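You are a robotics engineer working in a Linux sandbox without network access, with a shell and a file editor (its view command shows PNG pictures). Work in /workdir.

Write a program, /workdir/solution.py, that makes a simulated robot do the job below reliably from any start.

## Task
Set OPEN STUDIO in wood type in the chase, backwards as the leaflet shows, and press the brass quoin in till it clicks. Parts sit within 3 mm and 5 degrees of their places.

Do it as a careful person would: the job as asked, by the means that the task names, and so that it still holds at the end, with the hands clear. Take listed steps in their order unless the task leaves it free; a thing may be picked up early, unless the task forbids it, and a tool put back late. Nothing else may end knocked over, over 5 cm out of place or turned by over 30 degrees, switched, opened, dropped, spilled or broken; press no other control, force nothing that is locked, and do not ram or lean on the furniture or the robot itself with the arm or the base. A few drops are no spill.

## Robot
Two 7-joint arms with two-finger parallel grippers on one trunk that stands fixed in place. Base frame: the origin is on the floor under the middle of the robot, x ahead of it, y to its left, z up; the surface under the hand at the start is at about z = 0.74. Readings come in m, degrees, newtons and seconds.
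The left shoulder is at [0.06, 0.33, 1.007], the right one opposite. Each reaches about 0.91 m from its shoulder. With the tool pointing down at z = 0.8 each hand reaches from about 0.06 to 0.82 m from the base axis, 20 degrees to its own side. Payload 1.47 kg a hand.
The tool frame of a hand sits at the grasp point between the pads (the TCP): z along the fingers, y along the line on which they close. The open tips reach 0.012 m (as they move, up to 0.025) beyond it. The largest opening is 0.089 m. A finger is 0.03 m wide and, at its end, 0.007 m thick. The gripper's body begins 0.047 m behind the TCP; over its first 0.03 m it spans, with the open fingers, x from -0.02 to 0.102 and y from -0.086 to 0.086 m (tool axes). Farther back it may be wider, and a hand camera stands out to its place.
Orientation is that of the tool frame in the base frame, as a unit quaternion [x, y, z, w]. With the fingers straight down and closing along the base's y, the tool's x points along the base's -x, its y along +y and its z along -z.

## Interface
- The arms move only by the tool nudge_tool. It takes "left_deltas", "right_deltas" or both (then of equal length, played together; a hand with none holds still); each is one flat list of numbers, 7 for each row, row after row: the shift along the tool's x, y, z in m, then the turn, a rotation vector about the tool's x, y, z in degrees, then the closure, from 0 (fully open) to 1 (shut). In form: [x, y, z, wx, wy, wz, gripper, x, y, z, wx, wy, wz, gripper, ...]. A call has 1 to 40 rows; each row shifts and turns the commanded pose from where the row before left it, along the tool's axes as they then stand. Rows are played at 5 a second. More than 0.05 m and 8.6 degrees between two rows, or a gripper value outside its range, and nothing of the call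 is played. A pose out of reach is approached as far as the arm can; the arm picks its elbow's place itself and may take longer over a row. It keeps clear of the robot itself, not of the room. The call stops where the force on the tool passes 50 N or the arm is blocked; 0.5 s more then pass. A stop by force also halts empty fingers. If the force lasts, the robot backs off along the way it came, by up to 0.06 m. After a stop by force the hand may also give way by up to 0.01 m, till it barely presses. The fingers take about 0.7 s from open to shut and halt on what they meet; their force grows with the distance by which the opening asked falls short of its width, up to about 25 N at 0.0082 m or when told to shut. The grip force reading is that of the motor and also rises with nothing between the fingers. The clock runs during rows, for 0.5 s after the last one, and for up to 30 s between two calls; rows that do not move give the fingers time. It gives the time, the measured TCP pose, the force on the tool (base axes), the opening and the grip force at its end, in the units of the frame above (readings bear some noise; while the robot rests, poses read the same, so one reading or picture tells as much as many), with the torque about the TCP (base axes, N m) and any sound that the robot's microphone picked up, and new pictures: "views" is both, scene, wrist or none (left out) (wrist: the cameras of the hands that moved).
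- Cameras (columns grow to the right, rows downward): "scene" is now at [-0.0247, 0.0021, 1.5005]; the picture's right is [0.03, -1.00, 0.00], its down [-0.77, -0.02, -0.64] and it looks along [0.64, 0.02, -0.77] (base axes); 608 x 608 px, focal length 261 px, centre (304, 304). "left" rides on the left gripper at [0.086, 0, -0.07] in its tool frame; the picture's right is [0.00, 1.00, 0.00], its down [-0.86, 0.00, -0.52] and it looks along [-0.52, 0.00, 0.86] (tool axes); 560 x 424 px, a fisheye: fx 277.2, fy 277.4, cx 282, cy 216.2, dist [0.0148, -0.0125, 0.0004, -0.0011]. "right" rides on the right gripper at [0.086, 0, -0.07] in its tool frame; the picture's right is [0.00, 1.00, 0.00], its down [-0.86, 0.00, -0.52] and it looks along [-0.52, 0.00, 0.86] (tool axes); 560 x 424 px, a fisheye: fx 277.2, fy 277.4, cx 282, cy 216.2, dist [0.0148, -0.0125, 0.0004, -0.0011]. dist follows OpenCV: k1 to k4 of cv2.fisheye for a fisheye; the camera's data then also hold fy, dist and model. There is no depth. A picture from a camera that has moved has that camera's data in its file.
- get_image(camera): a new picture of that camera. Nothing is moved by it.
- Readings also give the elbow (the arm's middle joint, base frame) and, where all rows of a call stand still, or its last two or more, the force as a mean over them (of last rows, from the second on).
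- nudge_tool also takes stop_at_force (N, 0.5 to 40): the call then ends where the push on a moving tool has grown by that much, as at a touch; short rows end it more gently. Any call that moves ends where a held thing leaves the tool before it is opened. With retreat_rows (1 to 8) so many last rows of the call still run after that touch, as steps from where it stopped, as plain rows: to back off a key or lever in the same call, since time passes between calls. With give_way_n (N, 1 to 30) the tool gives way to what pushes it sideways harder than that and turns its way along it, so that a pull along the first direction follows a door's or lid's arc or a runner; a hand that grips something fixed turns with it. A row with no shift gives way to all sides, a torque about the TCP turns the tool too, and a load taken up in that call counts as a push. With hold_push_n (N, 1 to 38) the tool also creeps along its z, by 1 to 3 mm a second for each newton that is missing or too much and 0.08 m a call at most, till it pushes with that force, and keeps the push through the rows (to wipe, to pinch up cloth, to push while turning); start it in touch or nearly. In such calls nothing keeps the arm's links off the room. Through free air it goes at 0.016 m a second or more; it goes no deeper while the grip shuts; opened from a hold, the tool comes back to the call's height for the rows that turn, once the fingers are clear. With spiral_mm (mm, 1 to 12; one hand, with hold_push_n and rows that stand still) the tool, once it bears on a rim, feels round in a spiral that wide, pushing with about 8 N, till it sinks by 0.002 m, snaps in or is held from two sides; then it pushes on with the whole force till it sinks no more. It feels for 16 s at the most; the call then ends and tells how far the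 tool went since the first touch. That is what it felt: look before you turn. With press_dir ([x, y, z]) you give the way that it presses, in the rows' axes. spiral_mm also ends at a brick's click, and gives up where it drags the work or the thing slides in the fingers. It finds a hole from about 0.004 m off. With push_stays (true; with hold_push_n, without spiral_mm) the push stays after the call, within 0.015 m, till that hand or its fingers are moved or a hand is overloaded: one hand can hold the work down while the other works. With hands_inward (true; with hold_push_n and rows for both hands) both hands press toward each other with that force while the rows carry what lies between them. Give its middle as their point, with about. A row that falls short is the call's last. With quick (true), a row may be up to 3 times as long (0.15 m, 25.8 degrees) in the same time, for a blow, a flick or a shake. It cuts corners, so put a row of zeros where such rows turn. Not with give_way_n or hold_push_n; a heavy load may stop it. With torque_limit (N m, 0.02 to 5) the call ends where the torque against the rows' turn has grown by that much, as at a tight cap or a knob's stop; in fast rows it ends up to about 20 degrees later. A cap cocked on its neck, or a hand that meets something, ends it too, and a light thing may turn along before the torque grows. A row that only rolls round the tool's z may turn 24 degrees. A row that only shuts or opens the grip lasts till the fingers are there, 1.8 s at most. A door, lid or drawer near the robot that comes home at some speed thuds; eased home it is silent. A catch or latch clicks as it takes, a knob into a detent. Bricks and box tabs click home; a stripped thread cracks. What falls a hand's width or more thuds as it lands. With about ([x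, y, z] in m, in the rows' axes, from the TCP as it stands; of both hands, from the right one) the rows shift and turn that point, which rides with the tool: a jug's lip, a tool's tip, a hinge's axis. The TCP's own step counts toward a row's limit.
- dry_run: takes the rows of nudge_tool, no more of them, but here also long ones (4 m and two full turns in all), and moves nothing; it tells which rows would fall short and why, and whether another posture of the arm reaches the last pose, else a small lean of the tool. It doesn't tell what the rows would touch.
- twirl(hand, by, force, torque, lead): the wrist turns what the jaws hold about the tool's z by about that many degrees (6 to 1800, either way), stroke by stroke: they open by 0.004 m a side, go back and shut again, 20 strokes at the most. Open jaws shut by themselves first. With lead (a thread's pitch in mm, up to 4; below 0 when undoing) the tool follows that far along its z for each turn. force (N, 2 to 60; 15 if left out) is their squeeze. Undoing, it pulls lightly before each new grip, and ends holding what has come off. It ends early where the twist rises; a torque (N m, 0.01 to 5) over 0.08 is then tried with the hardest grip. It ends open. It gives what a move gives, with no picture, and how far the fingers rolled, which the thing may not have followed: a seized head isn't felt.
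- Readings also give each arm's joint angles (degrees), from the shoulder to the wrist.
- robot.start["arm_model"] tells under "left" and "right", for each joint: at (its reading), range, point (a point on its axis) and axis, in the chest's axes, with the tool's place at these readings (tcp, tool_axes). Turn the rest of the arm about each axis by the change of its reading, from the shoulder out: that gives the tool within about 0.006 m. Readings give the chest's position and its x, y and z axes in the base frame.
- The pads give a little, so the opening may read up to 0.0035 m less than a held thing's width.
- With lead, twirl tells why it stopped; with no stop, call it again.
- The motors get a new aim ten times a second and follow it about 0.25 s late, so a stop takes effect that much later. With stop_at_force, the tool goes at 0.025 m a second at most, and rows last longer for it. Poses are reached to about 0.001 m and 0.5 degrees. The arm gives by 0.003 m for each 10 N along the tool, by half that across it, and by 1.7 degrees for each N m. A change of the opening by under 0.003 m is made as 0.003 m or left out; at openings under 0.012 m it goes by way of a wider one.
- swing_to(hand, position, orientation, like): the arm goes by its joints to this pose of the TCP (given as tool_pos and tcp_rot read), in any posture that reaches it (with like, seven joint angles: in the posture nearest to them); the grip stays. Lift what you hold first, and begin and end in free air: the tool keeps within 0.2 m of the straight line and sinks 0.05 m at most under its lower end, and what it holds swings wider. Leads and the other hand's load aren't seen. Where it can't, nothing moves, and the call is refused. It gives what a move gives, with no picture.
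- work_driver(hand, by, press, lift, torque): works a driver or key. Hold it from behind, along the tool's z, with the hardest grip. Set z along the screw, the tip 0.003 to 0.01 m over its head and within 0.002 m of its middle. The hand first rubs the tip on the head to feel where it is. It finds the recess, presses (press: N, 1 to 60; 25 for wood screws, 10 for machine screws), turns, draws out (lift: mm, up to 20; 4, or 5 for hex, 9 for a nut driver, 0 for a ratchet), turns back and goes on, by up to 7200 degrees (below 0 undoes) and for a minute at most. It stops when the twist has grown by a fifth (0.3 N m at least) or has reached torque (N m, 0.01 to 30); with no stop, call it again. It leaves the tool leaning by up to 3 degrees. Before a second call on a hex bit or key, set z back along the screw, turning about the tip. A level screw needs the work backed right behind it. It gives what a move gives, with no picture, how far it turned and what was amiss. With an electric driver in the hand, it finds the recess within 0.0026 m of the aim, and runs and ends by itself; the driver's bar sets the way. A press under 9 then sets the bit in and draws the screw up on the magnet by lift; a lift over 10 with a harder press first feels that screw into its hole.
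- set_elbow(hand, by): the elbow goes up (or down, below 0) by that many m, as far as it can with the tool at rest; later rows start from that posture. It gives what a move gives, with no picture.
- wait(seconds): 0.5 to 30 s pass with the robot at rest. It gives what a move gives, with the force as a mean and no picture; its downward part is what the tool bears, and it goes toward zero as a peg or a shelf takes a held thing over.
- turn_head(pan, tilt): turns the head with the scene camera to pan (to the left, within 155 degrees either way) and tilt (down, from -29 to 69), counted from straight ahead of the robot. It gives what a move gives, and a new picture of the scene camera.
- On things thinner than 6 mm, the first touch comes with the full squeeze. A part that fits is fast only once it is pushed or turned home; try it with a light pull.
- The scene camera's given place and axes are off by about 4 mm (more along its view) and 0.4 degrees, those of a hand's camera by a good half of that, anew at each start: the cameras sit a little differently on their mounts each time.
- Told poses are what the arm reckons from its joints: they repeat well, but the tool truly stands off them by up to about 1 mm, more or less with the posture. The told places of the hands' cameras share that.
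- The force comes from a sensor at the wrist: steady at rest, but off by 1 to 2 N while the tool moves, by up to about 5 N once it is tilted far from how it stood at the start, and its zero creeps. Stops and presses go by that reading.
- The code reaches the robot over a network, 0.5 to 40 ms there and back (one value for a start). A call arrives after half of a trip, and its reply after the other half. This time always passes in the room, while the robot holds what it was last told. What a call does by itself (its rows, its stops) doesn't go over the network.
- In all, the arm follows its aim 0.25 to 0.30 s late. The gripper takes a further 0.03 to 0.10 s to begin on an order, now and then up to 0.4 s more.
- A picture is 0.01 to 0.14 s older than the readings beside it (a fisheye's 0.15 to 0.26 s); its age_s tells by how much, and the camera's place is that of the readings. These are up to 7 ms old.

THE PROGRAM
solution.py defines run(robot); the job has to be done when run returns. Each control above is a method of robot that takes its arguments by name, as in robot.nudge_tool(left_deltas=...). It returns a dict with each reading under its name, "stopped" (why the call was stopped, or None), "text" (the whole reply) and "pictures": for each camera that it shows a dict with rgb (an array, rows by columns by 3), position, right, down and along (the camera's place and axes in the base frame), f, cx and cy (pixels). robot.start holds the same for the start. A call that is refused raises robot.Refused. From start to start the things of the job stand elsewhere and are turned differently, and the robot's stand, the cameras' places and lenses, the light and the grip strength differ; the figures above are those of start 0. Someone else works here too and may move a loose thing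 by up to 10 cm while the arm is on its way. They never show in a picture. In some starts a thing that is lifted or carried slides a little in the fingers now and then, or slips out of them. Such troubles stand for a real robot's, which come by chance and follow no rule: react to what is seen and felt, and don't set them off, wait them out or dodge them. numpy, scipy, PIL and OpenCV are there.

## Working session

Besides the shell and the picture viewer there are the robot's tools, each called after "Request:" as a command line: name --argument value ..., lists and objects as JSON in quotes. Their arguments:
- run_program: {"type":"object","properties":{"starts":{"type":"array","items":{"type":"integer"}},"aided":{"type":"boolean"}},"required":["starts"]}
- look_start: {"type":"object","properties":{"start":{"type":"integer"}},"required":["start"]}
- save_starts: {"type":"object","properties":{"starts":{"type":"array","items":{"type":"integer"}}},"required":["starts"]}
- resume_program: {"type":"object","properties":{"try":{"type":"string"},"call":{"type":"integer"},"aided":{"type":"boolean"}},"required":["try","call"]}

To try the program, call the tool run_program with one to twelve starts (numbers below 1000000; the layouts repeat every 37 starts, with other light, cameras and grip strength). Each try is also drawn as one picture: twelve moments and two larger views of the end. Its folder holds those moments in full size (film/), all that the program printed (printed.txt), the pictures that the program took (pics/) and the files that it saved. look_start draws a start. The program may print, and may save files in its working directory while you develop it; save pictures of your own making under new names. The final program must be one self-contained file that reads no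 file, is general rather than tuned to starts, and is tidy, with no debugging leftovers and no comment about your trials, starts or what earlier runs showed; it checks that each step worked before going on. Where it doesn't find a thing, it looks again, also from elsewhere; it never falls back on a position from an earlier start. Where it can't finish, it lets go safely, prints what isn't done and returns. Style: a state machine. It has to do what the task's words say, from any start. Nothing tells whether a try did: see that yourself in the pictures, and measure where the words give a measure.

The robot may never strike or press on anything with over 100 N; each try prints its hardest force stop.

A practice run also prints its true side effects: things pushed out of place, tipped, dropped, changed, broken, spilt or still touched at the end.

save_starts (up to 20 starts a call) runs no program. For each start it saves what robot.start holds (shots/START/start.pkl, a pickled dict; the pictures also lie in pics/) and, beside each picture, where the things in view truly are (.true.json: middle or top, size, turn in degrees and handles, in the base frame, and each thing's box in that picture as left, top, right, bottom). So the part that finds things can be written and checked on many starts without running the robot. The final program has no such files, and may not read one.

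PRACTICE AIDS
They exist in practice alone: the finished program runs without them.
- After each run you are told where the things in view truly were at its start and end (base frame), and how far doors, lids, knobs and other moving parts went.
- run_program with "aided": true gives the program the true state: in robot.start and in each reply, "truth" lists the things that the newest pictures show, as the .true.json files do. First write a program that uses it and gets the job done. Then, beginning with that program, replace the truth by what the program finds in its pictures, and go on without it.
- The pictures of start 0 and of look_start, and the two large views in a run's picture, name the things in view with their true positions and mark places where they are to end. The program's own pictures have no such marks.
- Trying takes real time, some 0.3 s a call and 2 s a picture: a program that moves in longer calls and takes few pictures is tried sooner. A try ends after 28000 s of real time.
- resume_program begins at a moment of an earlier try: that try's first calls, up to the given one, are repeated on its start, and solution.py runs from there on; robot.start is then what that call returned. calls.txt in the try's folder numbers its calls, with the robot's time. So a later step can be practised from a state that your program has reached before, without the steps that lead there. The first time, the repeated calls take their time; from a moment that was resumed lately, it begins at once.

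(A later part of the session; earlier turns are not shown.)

```bash
cd /workdir && cat src/f_arm.py src/g_plan.py
```

```text
# ---------------------------------------------------------------- the arms

FINGERS_DOWN = np.diag([-1.0, 1.0, -1.0])
LONGEST_STRETCH = 0.634
CAMERA_MOUNT = Pose((0.0856, 0, -0.069), turn((0, 1, 0), -31.15) @ turn(UP, 90))


def tool_axes(yaw, lean=0.0, roll=0.0):
    """Tool axes; yaw is where its camera looks, and lean tips the fingers that way."""
    return Rotation.from_euler('ZYX', [yaw, -lean, roll], degrees=True).as_matrix() @ FINGERS_DOWN


def tool_angles(R):
    return Rotation.from_matrix(R @ FINGERS_DOWN).as_euler('ZYX', degrees=True) * (1, -1, 1)


def hand_boxes(inner, outer):
    """Middles and half sizes (tool frame) of boxes round the hand, as its fingers go between two openings."""
    tip, y = tip_reach(inner), outer / 2
    spans = [((-0.017, -y - 0.03, -0.047), (0.017, y + 0.03, tip - PAD_LENGTH)),
             ((-0.025, -0.091, -0.077), (0.107, 0.091, -0.042)),
             ((-0.048, -0.080, -0.150), (0.120, 0.080, -0.077)),
             ((-0.055, -0.055, -0.300), (0.055, 0.055, -0.150))]
    for s in (-1, 1):
        spans += [((-FINGER_WIDTH / 2, s * inner / 2, tip - PAD_LENGTH), (FINGER_WIDTH / 2, s * (y + FINGER_TIP), tip)),
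                  ((-0.009, s * inner / 2, tip - PAD_LENGTH), (0.009, s * (y + FINGER_BACK), tip - 6 * MM))]
    low, high = np.array(spans).transpose(1, 0, 2)
    return (low + high) / 2, np.abs(high - low) / 2


def clearance(places, axes, hand, boxes):
    """For many poses of the tool, at least how far the hand's boxes stay from the given ones."""
    middles, halves = hand
    least = np.full(len(places), np.inf)
    for pose, half in boxes:
        relative = axes.transpose(0, 2, 1) @ pose.R
        apart = np.einsum('ni,nij->nj', pose.p - places, axes)[:, None] - middles
        by_hand = np.abs(apart) - halves - (np.abs(relative) @ half)[:, None]
        by_box = np.abs(apart @ relative) - half - halves @ np.abs(relative)
        least = np.minimum(least, np.maximum(by_hand, by_box).max(2).min(1))
    return least


def lowest(places, axes, hand):
    """The height of the hand's lowest point."""
    middles, halves = hand
    return places[..., 2] + (axes[..., 2, :] @ middles.T - np.abs(axes[..., 2, :]) @ halves.T).min(-1)


def stacked(poses):
    return np.array([pose.p for pose in poses]), np.array([pose.R for pose in poses])


def line(start, end, step):
    """Poses from start (left out) to end, no more than a step or 4 degrees apart."""
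    spin = Rotation.from_matrix(end.R @ start.R.T).as_rotvec()
    count = int(max(np.linalg.norm(end.p - start.p) / step, np.degrees(np.linalg.norm(spin)) / 4)) + 1
    return [Pose(start.p + t * (end.p - start.p), Rotation.from_rotvec(t * spin).as_matrix() @ start.R)
            for t in np.arange(1, count + 1) / count]


class Arm:
    """One arm: its readings, what it can reach, and its moves."""

    def __init__(self, robot, name):
        self.robot, self.name = robot, name
        self.side = 1 if name == 'left' else -1
        self.shoulder = np.array(robot.start['chest position']) + (0.06, 0.33 * self.side, 0)
        place = self.shoulder + (0.30, 0.12 * self.side, 0.043)
        self.rest = Pose(place, tool_axes(self.bearing(place) + 60 * self.side))
        self.mount = CAMERA_MOUNT
        self.closure = 0.0
        self.clicks = 0
        self.read(robot.start)

    def read(self, reply):
        self.reply = reply
        self.pose = Pose(reply[self.name + '_tool_pos'], Rotation.from_quat(reply[self.name + '_tcp_rot']).as_matrix())
        self.gap = reply[self.name + '_finger_gap']
        self.roll = reply[self.name + '_joint angles'][6]
        self.clicks += len(re.findall(r'heard:.*(?:snap|click)', reply.get('text', '')))

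    def bearing(self, place):
        return np.degrees(np.arctan2(place[1] - self.shoulder[1], place[0] - self.shoulder[0]))

    def stretch(self, places, axes):
        """The distance from shoulder to wrist, and the angle that the last joint has left to its stop."""
        back = np.einsum('...i,...ij->...j', self.shoulder - places, axes) + (0, 0, 0.247)
        across = np.hypot(back[..., 0], back[..., 1])
        return np.hypot(back[..., 2], across - 0.076), np.degrees(np.arccos(back[..., 0] / across))

    def strain(self, places, axes):
        """A cost for holding the tool at poses; infinite beyond reach."""
        stretch, spare = self.stretch(places, axes)
        cost = 25 * np.maximum(stretch - 0.59, 0) + 10 * np.maximum(0.26 - stretch, 0) + 0.03 * np.maximum(35 - spare, 0)
        return np.where((stretch < LONGEST_STRETCH) & (stretch > 0.17) & (spare > 14), cost, np.inf)

    def angles_at(self, pose):
        """The tool's angles, with the yaw counted as the last joint has to turn for it."""
        angles, bearing = tool_angles(pose.R), self.bearing(pose.p)
        if pose is self.pose:
            angles[0] += 360 * round((bearing + self.side * (self.roll + 180) - angles[0]) / 360)
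        else:
            angles[0] = bearing + self.side * (self.side * (angles[0] - bearing) % 360)
        return angles

    def route(self, start, end, hand, floor, wall):
        """Poses from start to end that keep the hand above a floor and off a box, turning nearer in if need be."""
        first, last = self.angles_at(start), self.angles_at(end)
        routes = []
        for pull in (0, 0.04, 0.08, 0.13, 0.2):
            inward = [p - pull * unit((p - self.shoulder) * (1, 0.4, 0)) for p in (start.p, end.p)]
            stops = [(start.p, first), (inward[0], first), (inward[1], last), (end.p, last)]
            poses = []
            for (p, a), (q, b) in zip(stops, stops[1:]):
                count = int(np.ceil(max(np.linalg.norm(q - p) / 0.04, np.abs(b - a).sum() / 8) - 1e-6))
                poses += [Pose(p + t * (q - p), tool_axes(*(a + t * (b - a)))) for t in np.arange(1, count + 1) / count]
            poses = [pose.shifted(UP * max(0, floor - lowest(pose.p, pose.R, hand))) for pose in poses[:-1]] + [end]
            places, axes = stacked(poses)
            fault = (max(min(0.02, clearance(*stacked([start, end]), hand, [wall]).min() - 0.002)
                         - clearance(places, axes, hand, [wall]).min(), 0)
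                     + max(self.stretch(places, axes)[0].max() - LONGEST_STRETCH - 0.002, 0))
            routes.append((fault, pull, poses))
            if fault == 0:
                break
        return min(routes, key=lambda route: route[:2])[2]

    def rows(self, poses, split=True):
        """The rows that take the tool from where it is through the poses."""
        rows, here = [], self.pose
        for pose in poses:
            far = np.linalg.norm(pose.p - here.p) > 0.049 or np.trace(here.R.T @ pose.R) < 2.979
            for there in line(here, pose, 0.04) if far and split else [pose]:
                spin = Rotation.from_matrix(here.R.T @ there.R).as_rotvec(degrees=True)
                rows.append([float(v) for v in (*here.to_local(there.p), *spin, self.closure)])
                here = there
        return rows

    def can_follow(self, poses):
        """Whether the robot reckons that the arm can go through the poses."""
        every = -(-len(poses) // 38)
        rows = self.rows(poses[every - 1:-1:every] + poses[-1:], split=False)
        try:
            return 'fall short' not in self.robot.dry_run(**{self.name + '_deltas': sum(rows, [])})['text']
        except self.robot.Refused:
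            return True

    def follow(self, poses, opening=None, look=False, **options):
        """Go through the poses. Tells whether the move ran to its end."""
        if opening is not None:
            self.closure = float(np.clip(1 - opening / FULL_GAP, 0, 1))
        if look:
            before = poses[-2] if len(poses) > 1 else self.pose
            poses = poses[:-1] + [Pose(0.25 * before.p + 0.75 * poses[-1].p, poses[-1].R)] + poses[-1:] * 3
        rows = self.rows(poses)
        while rows:
            now, rows = rows[:40], rows[40:]
            self.read(self.robot.nudge_tool(**{self.name + '_deltas': sum(now, [])},
                                            views='wrist' if look and not rows else 'none', **options))
            if self.reply['stopped']:
                return False
        return True

    def set_fingers(self, opening):
        self.closure = float(np.clip(1 - opening / FULL_GAP, 0, 1))
        self.read(self.robot.nudge_tool(**{self.name + '_deltas': [0.0] * 6 + [self.closure]}, views='none'))

    def feel(self, shift, step, force):
        """Shift the tool in short rows till it meets something. Tells whether it did."""
        return not self.follow(line(self.pose, self.pose.shifted(shift), step), stop_at_force=force)

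    def swing_to_rest(self):
        """Go to the resting place with the elbow up, whatever the posture was."""
        self.read(self.robot.swing_to(hand=self.name, position=self.rest.p.tolist(),
                                      orientation=Rotation.from_matrix(self.rest.R).as_quat().tolist(),
                                      like=[-self.side * float(self.bearing(self.rest.p)), -30, 0, 130, 0, 70, -120]))

    def shot(self):
        """The picture that came with the last move, or a new one, and the tool's pose for it."""
        if self.name not in self.reply.get('pictures', {}) or self.reply['stopped']:
            self.follow([self.pose], look=True)
        return self.reply['pictures'][self.name], self.pose


# ---------------------------------------------------------------- planning

@functools.lru_cache(None)
def grips(kind, closing):
    """Ways to hold a part across one of its axes: the tool's places and axes in the part's frame, and a cost."""
    shape = SHAPES[kind]
    across, other, high = np.eye(3)[[(0, 1, 2), (1, 0, 2), (2, 0, 1)][closing], ]
    side, top, foot = shape.half @ other, shape.half @ high - shape.relief * high[2], -shape.half @ high
    offsets = np.arange(-7, 8) * 8 * MM if kind == 'stick' else np.arange(-9, 10) * 2 * MM
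    angle, offset, height = (v.ravel() for v in np.meshgrid(
        np.arange(-180, 180, 7.5), offsets, np.arange(top - 1 * MM, foot, -1.5 * MM)))
    down = turn(across, angle) @ -high
    edge = np.cross(across, down)
    tips = np.outer(offset, other) + np.outer(height, high)
    x, z = (v.ravel() * MM for v in np.meshgrid(np.arange(-14, 15, 2), np.arange(0.25, 14, 0.5)))
    aside, up = ((tips @ way)[:, None] + np.outer(edge @ way, x) - np.outer(down @ way, z) for way in (other, high))
    touching = (np.abs(aside) < side) & (up > foot) & (up < top)
    bite = touching.sum(1) / (min(FINGER_WIDTH, 2 * side) / MM)
    lopsided = np.abs((aside * touching).sum(1)) / np.maximum(touching.sum(1), 1) / MM
    cost = (0.35 * np.maximum(9 - bite, 0) + 4 * np.maximum(4.5 - bite, 0) + 0.03 * np.abs(bite - 10)
            + 0.02 * lopsided + 0.01 * np.abs(offset) / MM + 0.05 * np.maximum(np.abs(offset) / MM - 30, 0))
    keep = bite > 3.4
    places = (tips - tip_reach(2 * shape.half[closing]) * down)[keep]
    axes = np.stack([edge, np.broadcast_to(across, edge.shape), down], -1)[keep]
    return np.vstack([places] * 2), np.vstack([axes, axes * (-1, -1, 1)]), np.tile(cost[keep], 2)


def carried(pose, places, axes):
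    """Tool poses in the world, from poses in a part's frame."""
    return pose.to_world(places), pose.R @ axes


def lean_of(axes):
    return np.degrees(np.arccos(np.clip(-axes[..., 2, 2], -1, 1)))


class Plan:
    """One pick: the arm, its grip in the part's frame, the fingers' opening, and the part's goal.

    The goal is the part's slot if final, else a place from which it's taken
    anew. The stance is how the part is turned as the fingers close on it.
    """

    def __init__(self, cost, arm, part, grip, opening, goal, final, stance=Pose((0, 0, 0))):
        self.cost, self.arm, self.part, self.grip, self.opening = cost, arm, part, grip, opening
        self.goal, self.final, self.stance = goal, final, stance
        self.width = 2 * np.abs(grip.R[:, 1]) @ part.shape.half

    @property
    def pick(self):
        return self.part.pose @ self.stance @ self.grip

    @property
    def hover(self):
        return self.pick @ Pose((0, 0, -0.06))

    @property
    def manner(self):
        """What sets this plan apart from others for the same part."""
        return self.arm.name, self.final, tuple(np.round(self.pick.R[:2, 1]))


class Planner:
    """Chooses arm and grip so that the hand reaches and touches nothing but the part."""

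    RELEASE = 6 * MM

    def __init__(self, bench, arms):
        self.bench, self.arms = bench, arms

    def obstacles(self, near, but=None, in_forme=None):
        bench = self.bench
        leaflet, half = bench.leaflet_box()
        boxes = [part.box for part in bench.loose if part is not but] + bench.chase_boxes()
        boxes += [part.box for part in bench.in_forme] if in_forme is None else in_forme
        boxes = [box for box in boxes if box_distance(near, box) < 0.22]
        return boxes + [bench.board_box(), (leaflet, half + 5 * MM),
                        (Pose((0, 0, bench.table_z - 1)), np.array([5, 5, 1]))]

    def reach_cost(self, arm, places, axes, rise=0.045):
        return np.maximum(arm.strain(places, axes), arm.strain(places + rise * UP, axes)) + 0.03 * lean_of(axes)

    def pick_costs(self, arm, part, width, places, axes, cost):
        """Add what it costs to take a part by these grips. Gives the costs and the fingers' openings."""
        places, axes = carried(part.pose, places, axes)
        hover = places - 0.06 * axes[:, :, 2]
        cost = np.where(lean_of(axes) < 62, cost + np.maximum(self.reach_cost(arm, places, axes),
                                                              arm.strain(hover, axes)), np.inf)
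        fit_for = np.flatnonzero(np.isfinite(cost))
        boxes = self.obstacles(part.pose.p, but=part)
        extra, opening = np.full(len(cost), np.inf), np.zeros(len(cost))
        for spare, penalty in ((14 * MM, 0), (7 * MM, 0.8)):
            room = clearance(places[fit_for], axes[fit_for], hand_boxes(width, width + spare), boxes)
            price = np.where(room > 1 * MM, penalty + 0.6 * np.maximum(3.5 - room / MM, 0), np.inf)
            better = fit_for[price < extra[fit_for]]
            extra[better], opening[better] = price[price < extra[fit_for]], width + spare
            fit_for = fit_for[price > 0.8]
        return cost + extra, opening

    # ---- straight into the slot

    def drops(self, slot, target, places, axes, longest, margin):
        """For each grip, the least height above the floor at which the part can be let go in its slot."""
        bench, width = self.bench, 2 * SHAPES[slot.kind].half[1]
        hand = hand_boxes(width, width + self.RELEASE)
        packed = [(bench.chase @ Pose(other.place), other.part.shape.half + (margin, 0, 0))
                  for other in bench.slots if other.part]
        boxes = [box for box in self.obstacles(target.p, in_forme=packed) if box_distance(target.p, box) < 0.14]
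        places, axes = carried(target, places, axes)
        drop, waiting = np.full(len(places), np.inf), np.arange(len(places))
        for height in np.arange(0.8 * MM, longest, 0.6 * MM):
            room = np.min([clearance(places[waiting] + bench.chase.R @ way + height * UP, axes[waiting], hand, boxes)
                           for way in (0 * UP, -sum(slot.early + slot.late) * BACK_OFF)], 0)
            drop[waiting[room > 1.4 * MM]] = height
            waiting = waiting[room <= 1.4 * MM]
        return drop

    def targets(self, slot):
        """The part's pose in its slot; two if it looks the same either way round."""
        return [self.bench.chase @ Pose(slot.place, turn(UP, yaw))
                for yaw in ((0, 180) if slot.kind in SAME_BOTH_WAYS else (0,))]

    def direct(self, part, slot):
        """Plans that take a part straight to its slot."""
        places, axes, cost = grips(part.kind, 1)
        upright = lean_of(axes) < 40
        places, axes, cost = places[upright], axes[upright], cost[upright]
        plans = []
        for arm in self.arms if part.pose.tilt < 50 else ():
            pick, opening = self.pick_costs(arm, part, 2 * part.shape.half[1], places, axes, cost)
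            for target in self.targets(slot):
                total = pick + self.reach_cost(arm, *carried(target, places, axes), rise=0.035)
                chosen = np.flatnonzero(total < min(total.min() + 6, 99))
                drop = self.drops(slot, target, places[chosen], axes[chosen], slot.longest_drop + 0.5 * MM, 1 * MM)
                total = total[chosen] + 0.2 * drop / MM - 0.15 * slot.longest_drop / MM
                for flip in (-1, 1):
                    some = np.flatnonzero(np.isfinite(total) & (axes[chosen, 1, 1] * flip > 0))
                    if len(some):
                        k = chosen[some[total[some].argmin()]]
                        plans.append(Plan(total[some].min(), arm, part, Pose(places[k], axes[k]), opening[k], target, True))
        return plans

    # ---- by way of a free spot

    def free_spots(self, part, slot):
        """Spots with room for a part, a cost for each, and the yaws in which it may lie there.

        A stick on its side can't be stood up in the fingers: it's laid over
        the board's near edge, from where it rolls a quarter turn onto the table.
        """
        bench, radius = self.bench, np.linalg.norm(part.shape.half[:2])
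        on_edge = part.kind == 'stick' and part.pose.tilt > 45
        depths = [-BOARD_SIZE[1] / 2 - 2.5 * MM] if on_edge else np.arange(-0.33, 0.1, 0.03)
        spots = bench.board.to_world(np.stack(np.meshgrid(np.arange(-0.36, 0.37, 0.03), depths, [0]), -1).reshape(-1, 3))
        if on_edge:
            room = np.minimum(bench.off_chase(spots), BOARD_SIZE[0] / 2 + 0.03 - np.abs(bench.board.to_local(spots)[:, 0]))
        else:
            spots[:, 2] = bench.ground_under(spots)
            room = np.minimum(np.abs(bench.off_board(spots)) + 0.02, bench.off_chase(spots))
        room -= radius
        for other in bench.loose:
            if other is not part:
                room = np.minimum(room, box_distance(spots, other.box) - min(radius, 0.03))
        keep = [k for k in np.flatnonzero(room > 0.03) if bench.is_bare(spots[k], radius + 0.02)]
        spots, room = spots[keep], room[keep]
        target = bench.chase.to_world(slot.place)
        costs = []
        for arm in self.arms:
            there, here = (arm.stretch(p + 0.07 * UP, FINGERS_DOWN)[0] for p in (target, spots))
            costs.append(30 * max(there - 0.6, 0) + 30 * np.maximum(here - 0.55, 0) + 20 * np.maximum(0.3 - here, 0))
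        cost = np.min(costs, 0)
        yaws = bench.board.yaw + np.arange(0, 360, 180 if on_edge else 20)
        return spots, cost - cost.min(initial=99) + 25 * np.maximum(0.06 - room, 0), yaws

    def rests(self, arm, part, grip, posture, free_spots):
        """The best pose in which to lay a held part down, with its axes as in posture but for a yaw: (cost, pose)."""
        spots, spot_costs, yaws = free_spots
        width = 2 * np.abs(grip.R[:, 1]) @ part.shape.half
        turned = turn(UP, yaws) @ posture
        height = np.abs(posture[2]) @ part.shape.half + 0.7 * MM
        which, way = (v.ravel() for v in np.meshgrid(np.arange(len(spots)), np.arange(len(turned))))
        places, axes = spots[which] + height * UP + turned[way] @ grip.p, turned[way] @ grip.R
        now = part.pose.R @ grip.R
        cost = (spot_costs[which] + self.reach_cost(arm, places, axes) + 2 * np.linalg.norm(places - part.pose.p, axis=1)
                + 0.1 * (3 - np.einsum('nij,ij->n', axes, now)))
        others = [other.box for other in self.bench.loose if other is not part]
        cost[clearance(spots[which] + height * UP, turned[way], (np.zeros((1, 3)), part.shape.half[None]), others) < 0.025] = np.inf
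        for k in np.argsort(cost)[:60]:
            if np.isfinite(cost[k]) and clearance(places[[k]], axes[[k]], hand_boxes(width, width + 0.014),
                                                  self.obstacles(places[k], but=part))[0] > 2 * MM:
                return cost[k], Pose(spots[which[k]] + height * UP, turned[way[k]])
        return np.inf, None

    @staticmethod
    def postures(part, closing):
        """Axes with which a part that is held across one of them may be laid down, and a cost for what it then needs."""
        up = part.pose.R[2]
        if abs(up[closing]) > 0.72 or part.shape.half[closing] > FULL_GAP / 2:
            return []
        if closing == 2:
            return [(max(FACES_UP[1:5], key=lambda R: R[2] @ up), 12)]
        rolls = [(roll, 0.05 * abs(roll)) for roll in (0, 10, -10, 20, -20)]
        if part.kind != 'stick' and up[2] < 0.7:
            rolls += [(side * roll, (3 if up[2] < -0.7 else 9) + 0.05 * (roll - 90) + 2 * (closing == 0))
                      for side in (-1, 1) for roll in (90, 100, 110)]
        if up[2] < -0.7:
            rolls.append((180, 12))
        return [(turn(np.eye(3)[closing], roll), cost) for roll, cost in rolls]

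    @staticmethod
    def stances(part):
        """A stick can be taken with the hand tipped a little to either side of it, at a cost."""
        for roll in (0, 12, -12, 24, -24) if part.kind == 'stick' else (0,):
            R = turn(RIGHT, roll)
            up = part.pose.R[2]
            yield Pose(up * ((np.abs(up @ R) - np.abs(up)) @ part.shape.half), R), 0.15 * abs(roll)

    def by_stages(self, part, slot):
        """Plans that lay a part down where it's easier to take, and face up if it can be done."""
        spots = self.free_spots(part, slot)
        plans = []
        for closing, arm, (stance, stance_cost) in itertools.product(range(3), self.arms, self.stances(part)):
            postures = self.postures(part, closing)
            if not postures or not len(spots[0]):
                continue
            places, axes, cost = grips(part.kind, closing)
            width = 2 * part.shape.half[closing]
            pick, opening = self.pick_costs(arm, part, width, *carried(stance, places, axes), cost + stance_cost)
            options = []
            for n, (R, posture_cost) in enumerate(postures):
                laid = carried(Pose(UP * (np.abs(R[2]) @ part.shape.half), R), places, axes)
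                fine = (lowest(*laid, hand_boxes(width, width + 0.014)) > 2.5 * MM) & (lean_of(laid[1]) < 62)
                total = np.where(fine, pick + posture_cost, np.inf)
                for flip in (-1, 1):
                    ranked = np.where(axes[:, closing, 1] * flip > 0, total + 0.03 * lean_of(laid[1]), np.inf)
                    k = ranked.argmin()
                    options.append((ranked[k], total[k], k, n))
            for rank, total, k, n in sorted(options)[:4]:
                if np.isfinite(rank):
                    grip = Pose(places[k], axes[k])
                    extra, rest = self.rests(arm, part, grip, postures[n][0], spots)
                    if rest is not None:
                        plans.append(Plan(total + extra + 5, arm, part, grip, opening[k], rest, False, stance))
        return plans

    def plans(self, parts, slot, good_enough):
        """Plans for filling a slot with one of the parts: by stages too, unless a direct one is good enough."""
        plans = [plan for part in parts for plan in self.direct(part, slot)]
        if min((plan.cost for plan in plans), default=np.inf) > good_enough:
            plans += [plan for part in parts for plan in self.by_stages(part, slot)]
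        return plans
```

```bash
cd /workdir && cat src/h_main.py
```

```text
# ------------------------------------------------------- the state machine

TOUCH = 2.5         # N; the chase slides at about twice that
OVER_WALL = CHASE_WALL + 1.5 * MM


class Compositor:
    """Each state is a method that does one step and returns the next state."""

    def __init__(self, robot):
        self.robot = robot
        self.arms = [Arm(robot, 'left'), Arm(robot, 'right')]
        self.bench = self.planner = None
        self.busy = None            # the arm that is over the bench
        self.plan = None
        self.held = None            # the held part's pose in the tool's frame
        self.spot = None            # where to look for a part that has gone astray
        self.surveys = 0
        self.tries = collections.Counter()
        self.trouble = None

    def run(self):
        state = self.find_chase
        while state:
            dbg_state(self, state)
            try:
                state = state()
            except self.robot.Refused as refusal:
                dbg('refused', str(refusal), show=True)
                state = self.after_refusal(state, refusal)

    def after_refusal(self, state, refusal):
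        if state == self.withdraw or not self.bench or self.too_often('refusal', 3):
            print('Not done: the robot refused a move:', refusal)
            return None
        return self.set_aside if self.held else self.choose

    @property
    def slot(self):
        """The first empty slot."""
        return next((slot for slot in self.bench.slots if slot.part is None), None)

    def too_often(self, what, limit):
        """Count a try at something for the present slot."""
        self.tries[self.slot, what] += 1
        return self.tries[self.slot, what] > limit

    def stop(self, trouble):
        self.trouble = trouble
        return self.withdraw

    # ---- moving about

    def hand_of(self, arm):
        """The boxes of a hand, with what it holds."""
        middles, halves = hand_boxes(arm.gap, arm.gap)
        if self.held is None:
            return middles, halves
        return np.vstack([middles, self.held.p]), np.vstack([halves, np.abs(self.held.R) @ self.plan.part.shape.half])

    def way(self, arm, start, end):
        floor = self.bench.chase.p[2] + (0.038 if self.held else 0.05)
        return arm.route(start, end, self.hand_of(arm), floor, self.bench.leaflet_box())

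    def travel(self, arm, end, opening=None, look=False):
        """Take a hand to a pose above the bench, with the other one out of the way."""
        self.make_way(arm)
        self.busy = arm
        return arm.follow(self.way(arm, arm.pose, end), opening, look)

    def make_way(self, arm=None):
        """Take the hand that is over the bench to its resting place, unless it's the given one."""
        if self.busy not in (None, arm):
            self.busy.follow(self.way(self.busy, self.busy.pose, self.busy.rest), FULL_GAP)
            self.busy = None

    def photo(self, arm, gap=None):
        picture = HandPicture(*arm.shot(), gap or arm.gap, arm.mount)
        self.bench.read_colours(picture)
        return picture

    def back_out(self, arm, look=False, aside=0.0):
        """Draw the fingers out along their length, then aside to bring the camera over the place."""
        poses = [arm.pose @ Pose((0, 0, -d)) for d in (0.003, 0.012, 0.03, 0.058)]
        if aside:
            poses += line(poses[-1], poses[-1].shifted(0.015 * UP - aside * unit(arm.pose.R[:, 0] * (1, 1, 0))), 0.03)
        arm.follow(poses, look=look)

    def view_of(self, arm, spot, distance=0.25, side_on=0):
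        """A pose from which a hand's camera looks down at a spot."""
        bearing = arm.bearing(spot)
        yaw = 0 if -arm.side * bearing > 25 else bearing + 25 * arm.side
        yaw += arm.side * side_on
        for tip in range(0, 50, 5):
            tipped = turn(turn(UP, bearing) @ (0, -1, 0), tip)
            R = tipped @ tool_axes(yaw)
            pose = Pose(spot - distance * tipped @ tool_axes(yaw, 18)[:, 2] - R @ arm.mount.p, R)
            if (arm.stretch(pose.p, R)[0] < 0.62
                    and clearance(*stacked([pose]), self.hand_of(arm), [self.bench.leaflet_box()])[0] > 0.03):
                break
        return pose

    # ---- states: finding things

    def find_chase(self):
        for arm in self.arms:
            arm.swing_to_rest()
        for pan, tilt in ((0, 52), (20, 45), (-20, 45), (0, 65)):
            scene = [Picture(self.robot.turn_head(pan=pan, tilt=tilt)['pictures']['scene'])]
            match, chase = find_slab(scene, CHASE_OUTER, 0.762)
            if match > 0.6:
                board = find_slab(scene, BOARD_SIZE[:2], 0.752)[1]
                self.bench = Bench(chase.shifted(-0.006 * UP), board)
                self.planner = Planner(self.bench, self.arms)
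                return self.survey
        return self.stop('the chase was not found')

    def survey(self):
        """Both hands photograph the bench, each time from other places."""
        bench, again = self.bench, self.surveys % 3
        self.surveys += 1
        depths = ((-0.125, 0.035), (-0.2, 0.09), (-0.26, -0.06))[again]
        widths = ((0.40, 0.24, 0.08), (0.48, 0.32, 0.16, 0), (0.44, 0.26, 0.08))[again]
        spots = [(x, depths[0]) for x in widths] + [(x, depths[1]) for x in widths[::-1]]
        pictures = []
        for arm in sorted(self.arms, key=lambda arm: arm is not self.busy):
            shots = []
            for x, y in spots:
                spot = bench.board.to_world((-arm.side * x, y, 0))
                self.travel(arm, self.view_of(arm, spot, side_on=(0, 130, 65)[again]), FULL_GAP, look=True)
                shots.append(arm.shot())
            if self.surveys == 1:
                mount, support = find_mount(shots, arm.mount)
                arm.mount = mount if support > 0.4 else arm.mount
                dbg('mount', mount.p * 1000, support)
            pictures += [HandPicture(data, pose, FULL_GAP, arm.mount) for data, pose in shots]
        if not bench.measure_fixed_things(pictures):
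            return self.stop('the chase or its board could not be measured') if self.too_often('chase', 2) else self.survey
        bench.loose = []
        bench.discover(pictures)
        dbg('chase', bench.chase.p, 'found', ' '.join(part.kind + ('/%.0f' % part.pose.tilt if part.pose.tilt > 1 else '') for part in bench.loose), show=True)
        return self.choose

    def look_around(self):
        """Look at a spot from two sides, for a part that has gone astray there."""
        bench = self.bench
        spot = np.append(self.spot[:2], bench.board.p[2])
        arm = min(self.arms, key=lambda arm: np.linalg.norm(spot - arm.shoulder) + 0.15 * (arm is not self.busy))
        pictures = []
        for side_on in (30, 120):
            self.travel(arm, self.view_of(arm, spot, 0.21, side_on), FULL_GAP, look=True)
            pictures.append(self.photo(arm))
        if bench.off_chase(spot) < 0.03:
            if not bench.follow_chase(pictures) and not self.too_often('chase', 2):
                return self.survey
            for slot in bench.review_forme(pictures):
                slot.part = None
        bench.forget_missing(pictures)
        bench.discover(pictures)
        dbg('around', ' '.join(part.kind + ('/%.0f' % part.pose.tilt if part.pose.tilt > 1 else '') for part in bench.loose), show=True)
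        return self.choose

    def choose(self):
        """Plan the next pick."""
        slot, bench = self.slot, self.bench
        if slot is None:
            return self.press
        if bench.lost_chase:
            return self.survey
        if self.too_often('plan', 20):
            return self.stop(f'the {slot.kind} could not be set')
        parts = [part for part in bench.loose if part.kind == slot.kind]
        if not parts and slot.kind in LETTER_WIDTHS:
            parts = [part for part in bench.loose if part.kind in LETTER_WIDTHS and part.pose.tilt > 50]
        if not parts:
            return self.stop(f'the {slot.kind} was not found') if self.too_often('survey', 3) else self.survey
        strays = [part for part in bench.loose if bench.off_chase(part.pose.p) < 0.01]
        parts = [part for part in parts if part in strays] or parts
        in_the_way = [part for part in strays if part not in parts]
        near = [part for part in bench.loose if part not in parts
                and min(box_distance(part.pose.p, other.box) for other in parts) < 0.06]
        self.plan = (self.best_plan([plan for part in in_the_way for plan in self.planner.by_stages(part, slot)])
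                     or self.best_plan(self.planner.plans(parts, slot, 5 - self.tries[slot, 'plan'] // 4 * 5))
                     or self.best_plan([plan for part in near for plan in self.planner.by_stages(part, slot)]))
        if self.plan is None:
            return self.stop(f'no way to take the {slot.kind}') if self.too_often('survey', 3) else self.survey
        dbg('plan', self.plan.part.kind, self.plan.arm.name, self.plan.cost, self.plan.part.pose.p, 'tool', tool_angles(self.plan.pick.R),
            'tip', self.plan.grip.to_world((0, 0, tip_reach(self.plan.width))) * 1000, '' if self.plan.final else 'rest', show=True)
        return self.approach

    def best_plan(self, plans):
        """The cheapest plan that the arm can follow; one that has failed before costs more."""
        plans.sort(key=lambda plan: plan.cost + 0.3 * (plan.arm is not self.busy) + 2 * self.tries[self.slot, plan.manner])
        return next((plan for plan in plans[:12] if self.in_reach(plan)), None)

    def in_reach(self, plan):
        arm, down = plan.arm, plan.goal @ plan.grip
        lifted, above = plan.pick.shifted(0.04 * UP), down.shifted(0.03 * UP)
        self.make_way(arm)
        ok = arm.can_follow(self.way(arm, arm.pose, plan.hover) + [plan.pick] + self.way(arm, lifted, above) + [down])
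        if not ok:
            dbg('not in reach', arm.name, tool_angles(plan.pick.R), tool_angles(down.R), show=True)
        return ok

    # ---- states: taking a part

    def approach(self):
        """Hover over the part and look at it again; it may have been moved."""
        plan, bench = self.plan, self.bench
        if not self.travel(plan.arm, plan.hover, plan.opening, look=True):
            dbg('stopped', plan.arm.reply['stopped'], show=True)
            return self.failed()
        picture = self.photo(plan.arm)
        before = plan.part
        part = bench.look_closer(before, picture)
        bench.forget_missing([picture])
        bench.discover([picture])
        if part is None:
            dbg('not there', show=True)
            self.spot = before.pose.p
            return self.look_around
        if part.kind in SAME_BOTH_WAYS and part.pose.R[:, 1] @ before.pose.R[:, 1] < 0:
            part.pose = part.pose @ Pose((0, 0, 0), turn(UP, 180))
        plan.part = part
        moved = before.pose.inverse() @ part.pose
        dbg('seen', part.kind, moved.p * 1000, moved.yaw, part.pose.tilt, part.colour, part.edges)
        room = clearance(*stacked([plan.pick]), hand_boxes(plan.width, plan.opening),
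                         self.planner.obstacles(part.pose.p, but=part))[0]
        if part.kind != before.kind or np.linalg.norm(moved.p) > 0.008 or np.trace(moved.R) < 2.97 or room < 0.3 * MM:
            return self.choose
        return self.grip

    def failed(self):
        """Note that the plan didn't work, so that another gets its turn."""
        self.tries[self.slot, self.plan.manner] += 1
        return self.choose

    def grip(self):
        plan, arm = self.plan, self.plan.arm
        above = plan.pick @ Pose((0, 0, -0.025))
        arm.follow(line(arm.pose, above, 0.005) + line(above, plan.pick, 0.004) + [plan.pick], stop_at_force=5)
        dbg('at pick', plan.pick.to_local(arm.pose.p) * 1000, arm.reply['stopped'] or '')
        if np.linalg.norm(arm.pose.p - plan.pick.p) > 2.5 * MM:
            dbg('met something', plan.pick.to_local(arm.pose.p) * 1000, show=True)
            self.back_out(arm)
            return self.failed()
        arm.set_fingers(0)
        dbg('gap', (arm.gap - plan.width) * 1000, arm.reply[arm.name + '_contact_force'])
        if not self.holding(arm):
            dbg('missed', arm.gap * 1000, show=True)
            arm.set_fingers(max(plan.opening, arm.gap + 0.006))
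            self.back_out(arm)
            return self.failed()
        self.held = arm.pose.inverse() @ plan.part.pose @ plan.stance
        self.held.p[1] = 0
        self.spot = plan.part.pose.p
        self.bench.loose.remove(plan.part)
        if not arm.follow([arm.pose.shifted(d * UP) for d in (0.003, 0.012, 0.025, 0.04)]) or not self.holding(arm):
            return self.recover
        return self.carry if plan.final else self.lay_down

    def holding(self, arm):
        return -5 * MM < arm.gap - self.plan.width < (4 if self.plan.final else 7) * MM

    def recover(self):
        """A move with a part in hand went wrong: lay the part down if it's still there, else look where it fell."""
        arm = self.plan.arm
        dbg('lost', arm.reply['stopped'], arm.gap, show=True)
        self.tries[self.slot, self.plan.manner] += 0.3
        arm.follow([arm.pose.shifted(0.005 * UP), arm.pose.shifted(0.02 * UP)])
        if arm.gap > 6 * MM and not self.too_often('recover', 4):
            return self.set_aside
        self.held = None
        arm.follow([arm.pose], FULL_GAP)
        return self.look_around

    def bring(self, arm, end, look=False):
        """Carry the part to a pose, in short legs so that a fall is noticed near its place."""
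        poses = self.way(arm, arm.pose, end)
        legs = -(-len(poses) // 6)
        for leg, some in enumerate(np.array_split(np.arange(len(poses)), legs), 1):
            self.spot = (arm.pose.p + poses[some[-1]].p) / 2
            if not arm.follow([poses[k] for k in some], look=look and leg == legs) or not self.holding(arm):
                return False
        return True

    # ---- states: putting a part down

    def lay_down(self):
        """Lay the part on a free spot, to take it anew from there."""
        plan, arm, bench = self.plan, self.plan.arm, self.bench
        down = plan.goal @ self.held.inverse()
        if not self.bring(arm, down.shifted(0.04 * UP)):
            return self.recover
        near = down.shifted(0.014 * UP)
        arm.follow(line(arm.pose, near, 0.005) + line(near, down.shifted(-1.5 * MM * UP), 0.0015), stop_at_force=3)
        dbg('laid', (arm.pose.p - down.p) * 1000)
        arm.set_fingers(max(arm.gap, plan.width) + 0.014)
        self.held = None
        self.back_out(arm, look=True)
        picture = self.photo(arm)
        expected = Part(plan.part.kind, bench.laid_flat(plan.part.shape, plan.goal, plan.goal.p + UP))
        bench.loose.append(expected)
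        if bench.look_closer(expected, picture) is None:
            self.spot = expected.pose.p
            return self.look_around
        return self.choose

    def set_aside(self):
        """The part can't be set as it's held: lay it down, to take it anew."""
        plan = self.plan
        posture = max(FACES_UP, key=lambda R: R[2] @ plan.goal.R[2])
        rest = self.planner.rests(plan.arm, plan.part, self.held.inverse(), posture,
                                  self.planner.free_spots(plan.part, self.slot))[1]
        plan.goal, plan.final = rest or plan.part.pose, False
        return self.lay_down

    def entry(self, target):
        """Where the part is lowered: off its slot by enough to pass the parts that are set."""
        bench, slot = self.bench, self.slot
        shape = (np.zeros((1, 3)), SHAPES[slot.kind].half[None])
        ways = np.array(slot.early + slot.late)
        offsets = sorted(itertools.product(BACK_OFF + np.arange(13) * MM, repeat=len(ways)), key=sum)
        places = target.p - np.array(offsets) @ ways @ bench.chase.R.T
        room = clearance(places, np.array([target.R] * len(places)), shape, [part.box for part in bench.in_forme])
        return Pose(places[np.argmax(room > BACK_OFF - 0.8 * MM)], target.R)

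    def carry(self):
        """Bring the part over its slot, and see there how it sits in the hand and where the chase is."""
        plan, arm, bench, slot = self.plan, self.plan.arm, self.bench, self.slot
        for attempt in range(5):
            plan.goal = max(self.planner.targets(slot), key=lambda pose: np.sum(pose.R * plan.goal.R))
            above = self.entry(plan.goal).shifted(0.029 * UP) @ self.held.inverse()
            off = arm.pose.inverse() @ above
            if attempt and np.linalg.norm(off.p) < 3 * MM and np.trace(off.R) > 2.997:
                return self.insert
            if attempt and not np.isfinite(self.drop()):
                break
            done = arm.follow(line(arm.pose, above, 0.01), look=True) if attempt else self.bring(arm, above, look=True)
            if not done or not self.holding(arm):
                return self.recover
            picture = self.photo(arm, plan.width)
            part = find_in_hand(slot.kind, arm.pose @ self.held, picture)
            change = self.held.inverse() @ arm.pose.inverse() @ part.pose
            chase = bench.chase
            seen = bench.follow_chase([picture], [part.box])
            dbg('in hand', change.p * 1000, Rotation.from_matrix(change.R).as_rotvec(degrees=True), part.colour, part.edges,
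                'chase', seen, chase.to_local(bench.chase.p)[:2] * 1000, bench.chase.yaw, show=not seen or not part.confirmed or np.linalg.norm(change.p) > 3 * MM)
            if not seen and not self.too_often('chase in sight', 1):
                bench.lost_chase = True
                return self.set_aside
            if part.edges > 0.4:
                self.held = arm.pose.inverse() @ part.pose
        self.failed()
        return self.set_aside

    def drop(self):
        """From what height the part can be let go in its slot, as it now sits in the hand."""
        grip = self.held.inverse()
        return self.planner.drops(self.slot, self.plan.goal, grip.p[None], grip.R[None],
                                  self.slot.longest_drop + 3 * MM, -1.4 * MM)[0]

    def insert(self):
        """Lower the part beside its place and slide it home by feel."""
        plan, arm, slot = self.plan, self.plan.arm, self.slot
        grip, drop, self.spot = self.held.inverse(), self.drop(), plan.goal.p
        dbg('drop', drop * 1000, show=not np.isfinite(drop))
        if not np.isfinite(drop):
            return self.set_aside
        first = self.entry(plan.goal).shifted(max(drop, OVER_WALL if slot.early else 0) * UP) @ grip
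        level = Pose((*first.p[:2], arm.pose.p[2] - 1 * MM), first.R)
        home = plan.goal.shifted(drop * UP) @ grip
        free = self.lower(arm, [level] + line(level, first, 0.0025))
        if free and slot.early:
            self.slide(arm, home, slot.early)
            free = self.lower(arm, line(arm.pose, Pose((*arm.pose.p[:2], home.p[2]), home.R), 0.0015))
        if not self.holding(arm):
            return self.recover
        if not free:
            dbg('blocked', show=True)
            arm.follow([arm.pose.shifted(0.004 * UP), level])
            return self.set_aside if self.too_often('insert', 2) else self.carry
        self.slide(arm, home, slot.late)
        arm.set_fingers(plan.width + Planner.RELEASE)
        slot.part = Part(slot.kind, Pose((*arm.pose.to_world(self.held.p)[:2], plan.goal.p[2]), plan.goal.R))
        self.held = None
        return self.check

    def lower(self, arm, poses):
        """Go down with care. Tells whether the hand got (nearly) all the way."""
        free = arm.follow(poses + poses[-1:], stop_at_force=4)
        short = arm.pose.p[2] - poses[-1].p[2]
        dbg('lower', free, self.bench.chase.R.T @ (arm.pose.p - poses[-1].p) * 1000, show=not free)
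        if not free and short < 2.5 * MM:
            arm.follow([arm.pose.shifted(0.8 * MM * UP)])
        return short < 2.5 * MM

    def slide(self, arm, home, ways):
        """Slide the held part along each way till it's home or meets the parts that are."""
        for way in ways:
            way = self.bench.chase.R @ way
            for force in (TOUCH, 1.6 * TOUCH):
                met = arm.feel(way * (max((home.p - arm.pose.p) @ way, 0) + 1.2 * MM), 0.6 * MM, force)
                dbg('slide', met, self.bench.chase.R.T @ (arm.pose.p - home.p) * 1000, arm.reply[arm.name + '_contact_force'])
                if (home.p - arm.pose.p) @ way < 1.2 * MM:
                    break

    def check(self):
        """Look whether the part stands in its place, and the others still in theirs."""
        arm, bench = self.plan.arm, self.bench
        self.back_out(arm, look=True, aside=0.045)
        pictures = [self.photo(arm)]
        seen = bench.follow_chase(pictures)
        dbg('chase', seen, bench.chase.p[:2] * 1000, bench.chase.yaw)
        return self.choose if seen and not bench.review_forme(pictures) else self.look_around

    # ---- states: locking up

    def press(self):
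        """Press the quoin down with the shut fingers till it clicks."""
        arm, slot = self.plan.arm, self.bench.slots[-1]
        if self.too_often('press', 5):
            return self.stop('the quoin did not click')
        top = slot.part.pose.p + slot.part.shape.half[2] * UP
        yaw = self.bench.chase.yaw + (0 if arm.pose.R[:, 0] @ self.bench.chase.R[:, 0] < 0 else 180)
        for tip in range(0, 35, 5):
            touch = Pose(top, turn(turn(UP, arm.bearing(top)) @ -AHEAD, tip) @ tool_axes(yaw)) @ Pose((0, 0, -tip_reach(0)))
            if arm.stretch(touch.p + 0.03 * UP, touch.R)[0] < 0.625:
                break
        self.travel(arm, touch.shifted(0.035 * UP), 0)
        arm.set_fingers(0)
        clicks = arm.clicks
        arm.follow(line(arm.pose, touch.shifted(0.008 * UP), 0.005) + line(touch.shifted(0.008 * UP), touch.shifted(-3 * MM * UP), 1 * MM), stop_at_force=4)
        dbg('touch', (arm.pose.p - touch.p) * 1000, clicks, arm.clicks, show=True)
        for force in (22, 32):
            if arm.clicks == clicks:
                arm.follow([arm.pose] * 12, hold_push_n=force, press_dir=(-UP @ arm.pose.R).tolist())
                dbg('push', force, (arm.pose.p - touch.p) * 1000, arm.reply[arm.name + '_contact_force'], arm.clicks, show=True)
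        height = arm.pose.p[2] - touch.p[2]
        self.back_out(arm, look=True, aside=0.045)
        if arm.clicks == clicks:
            quoin, slot.part = slot.part, None
            quoin.pose = quoin.pose.shifted(max(height, 0) * UP)
            self.bench.loose.append(quoin)
            return self.choose
        return self.proof

    def proof(self):
        """Read the locked forme once more."""
        bench = self.bench
        pictures = [self.photo(self.busy)]
        bench.follow_chase(pictures)
        doubts = bench.review_forme(pictures)
        for slot in bench.slots:
            local = bench.chase.inverse() @ slot.part.pose
            if slot in doubts or np.abs(local.p - slot.place).max() > 4 * MM or abs(local.R[0, 1]) > np.sin(np.radians(5)):
                self.trouble = f'the {slot.kind} does not seem to sit in its place'
        return self.withdraw

    def withdraw(self):
        self.make_way()
        print(f'Not done: {self.trouble}.' if self.trouble else 'The forme is set and the quoin has clicked.')


def run(robot):
    Compositor(dbg_robot(robot)).run()
```

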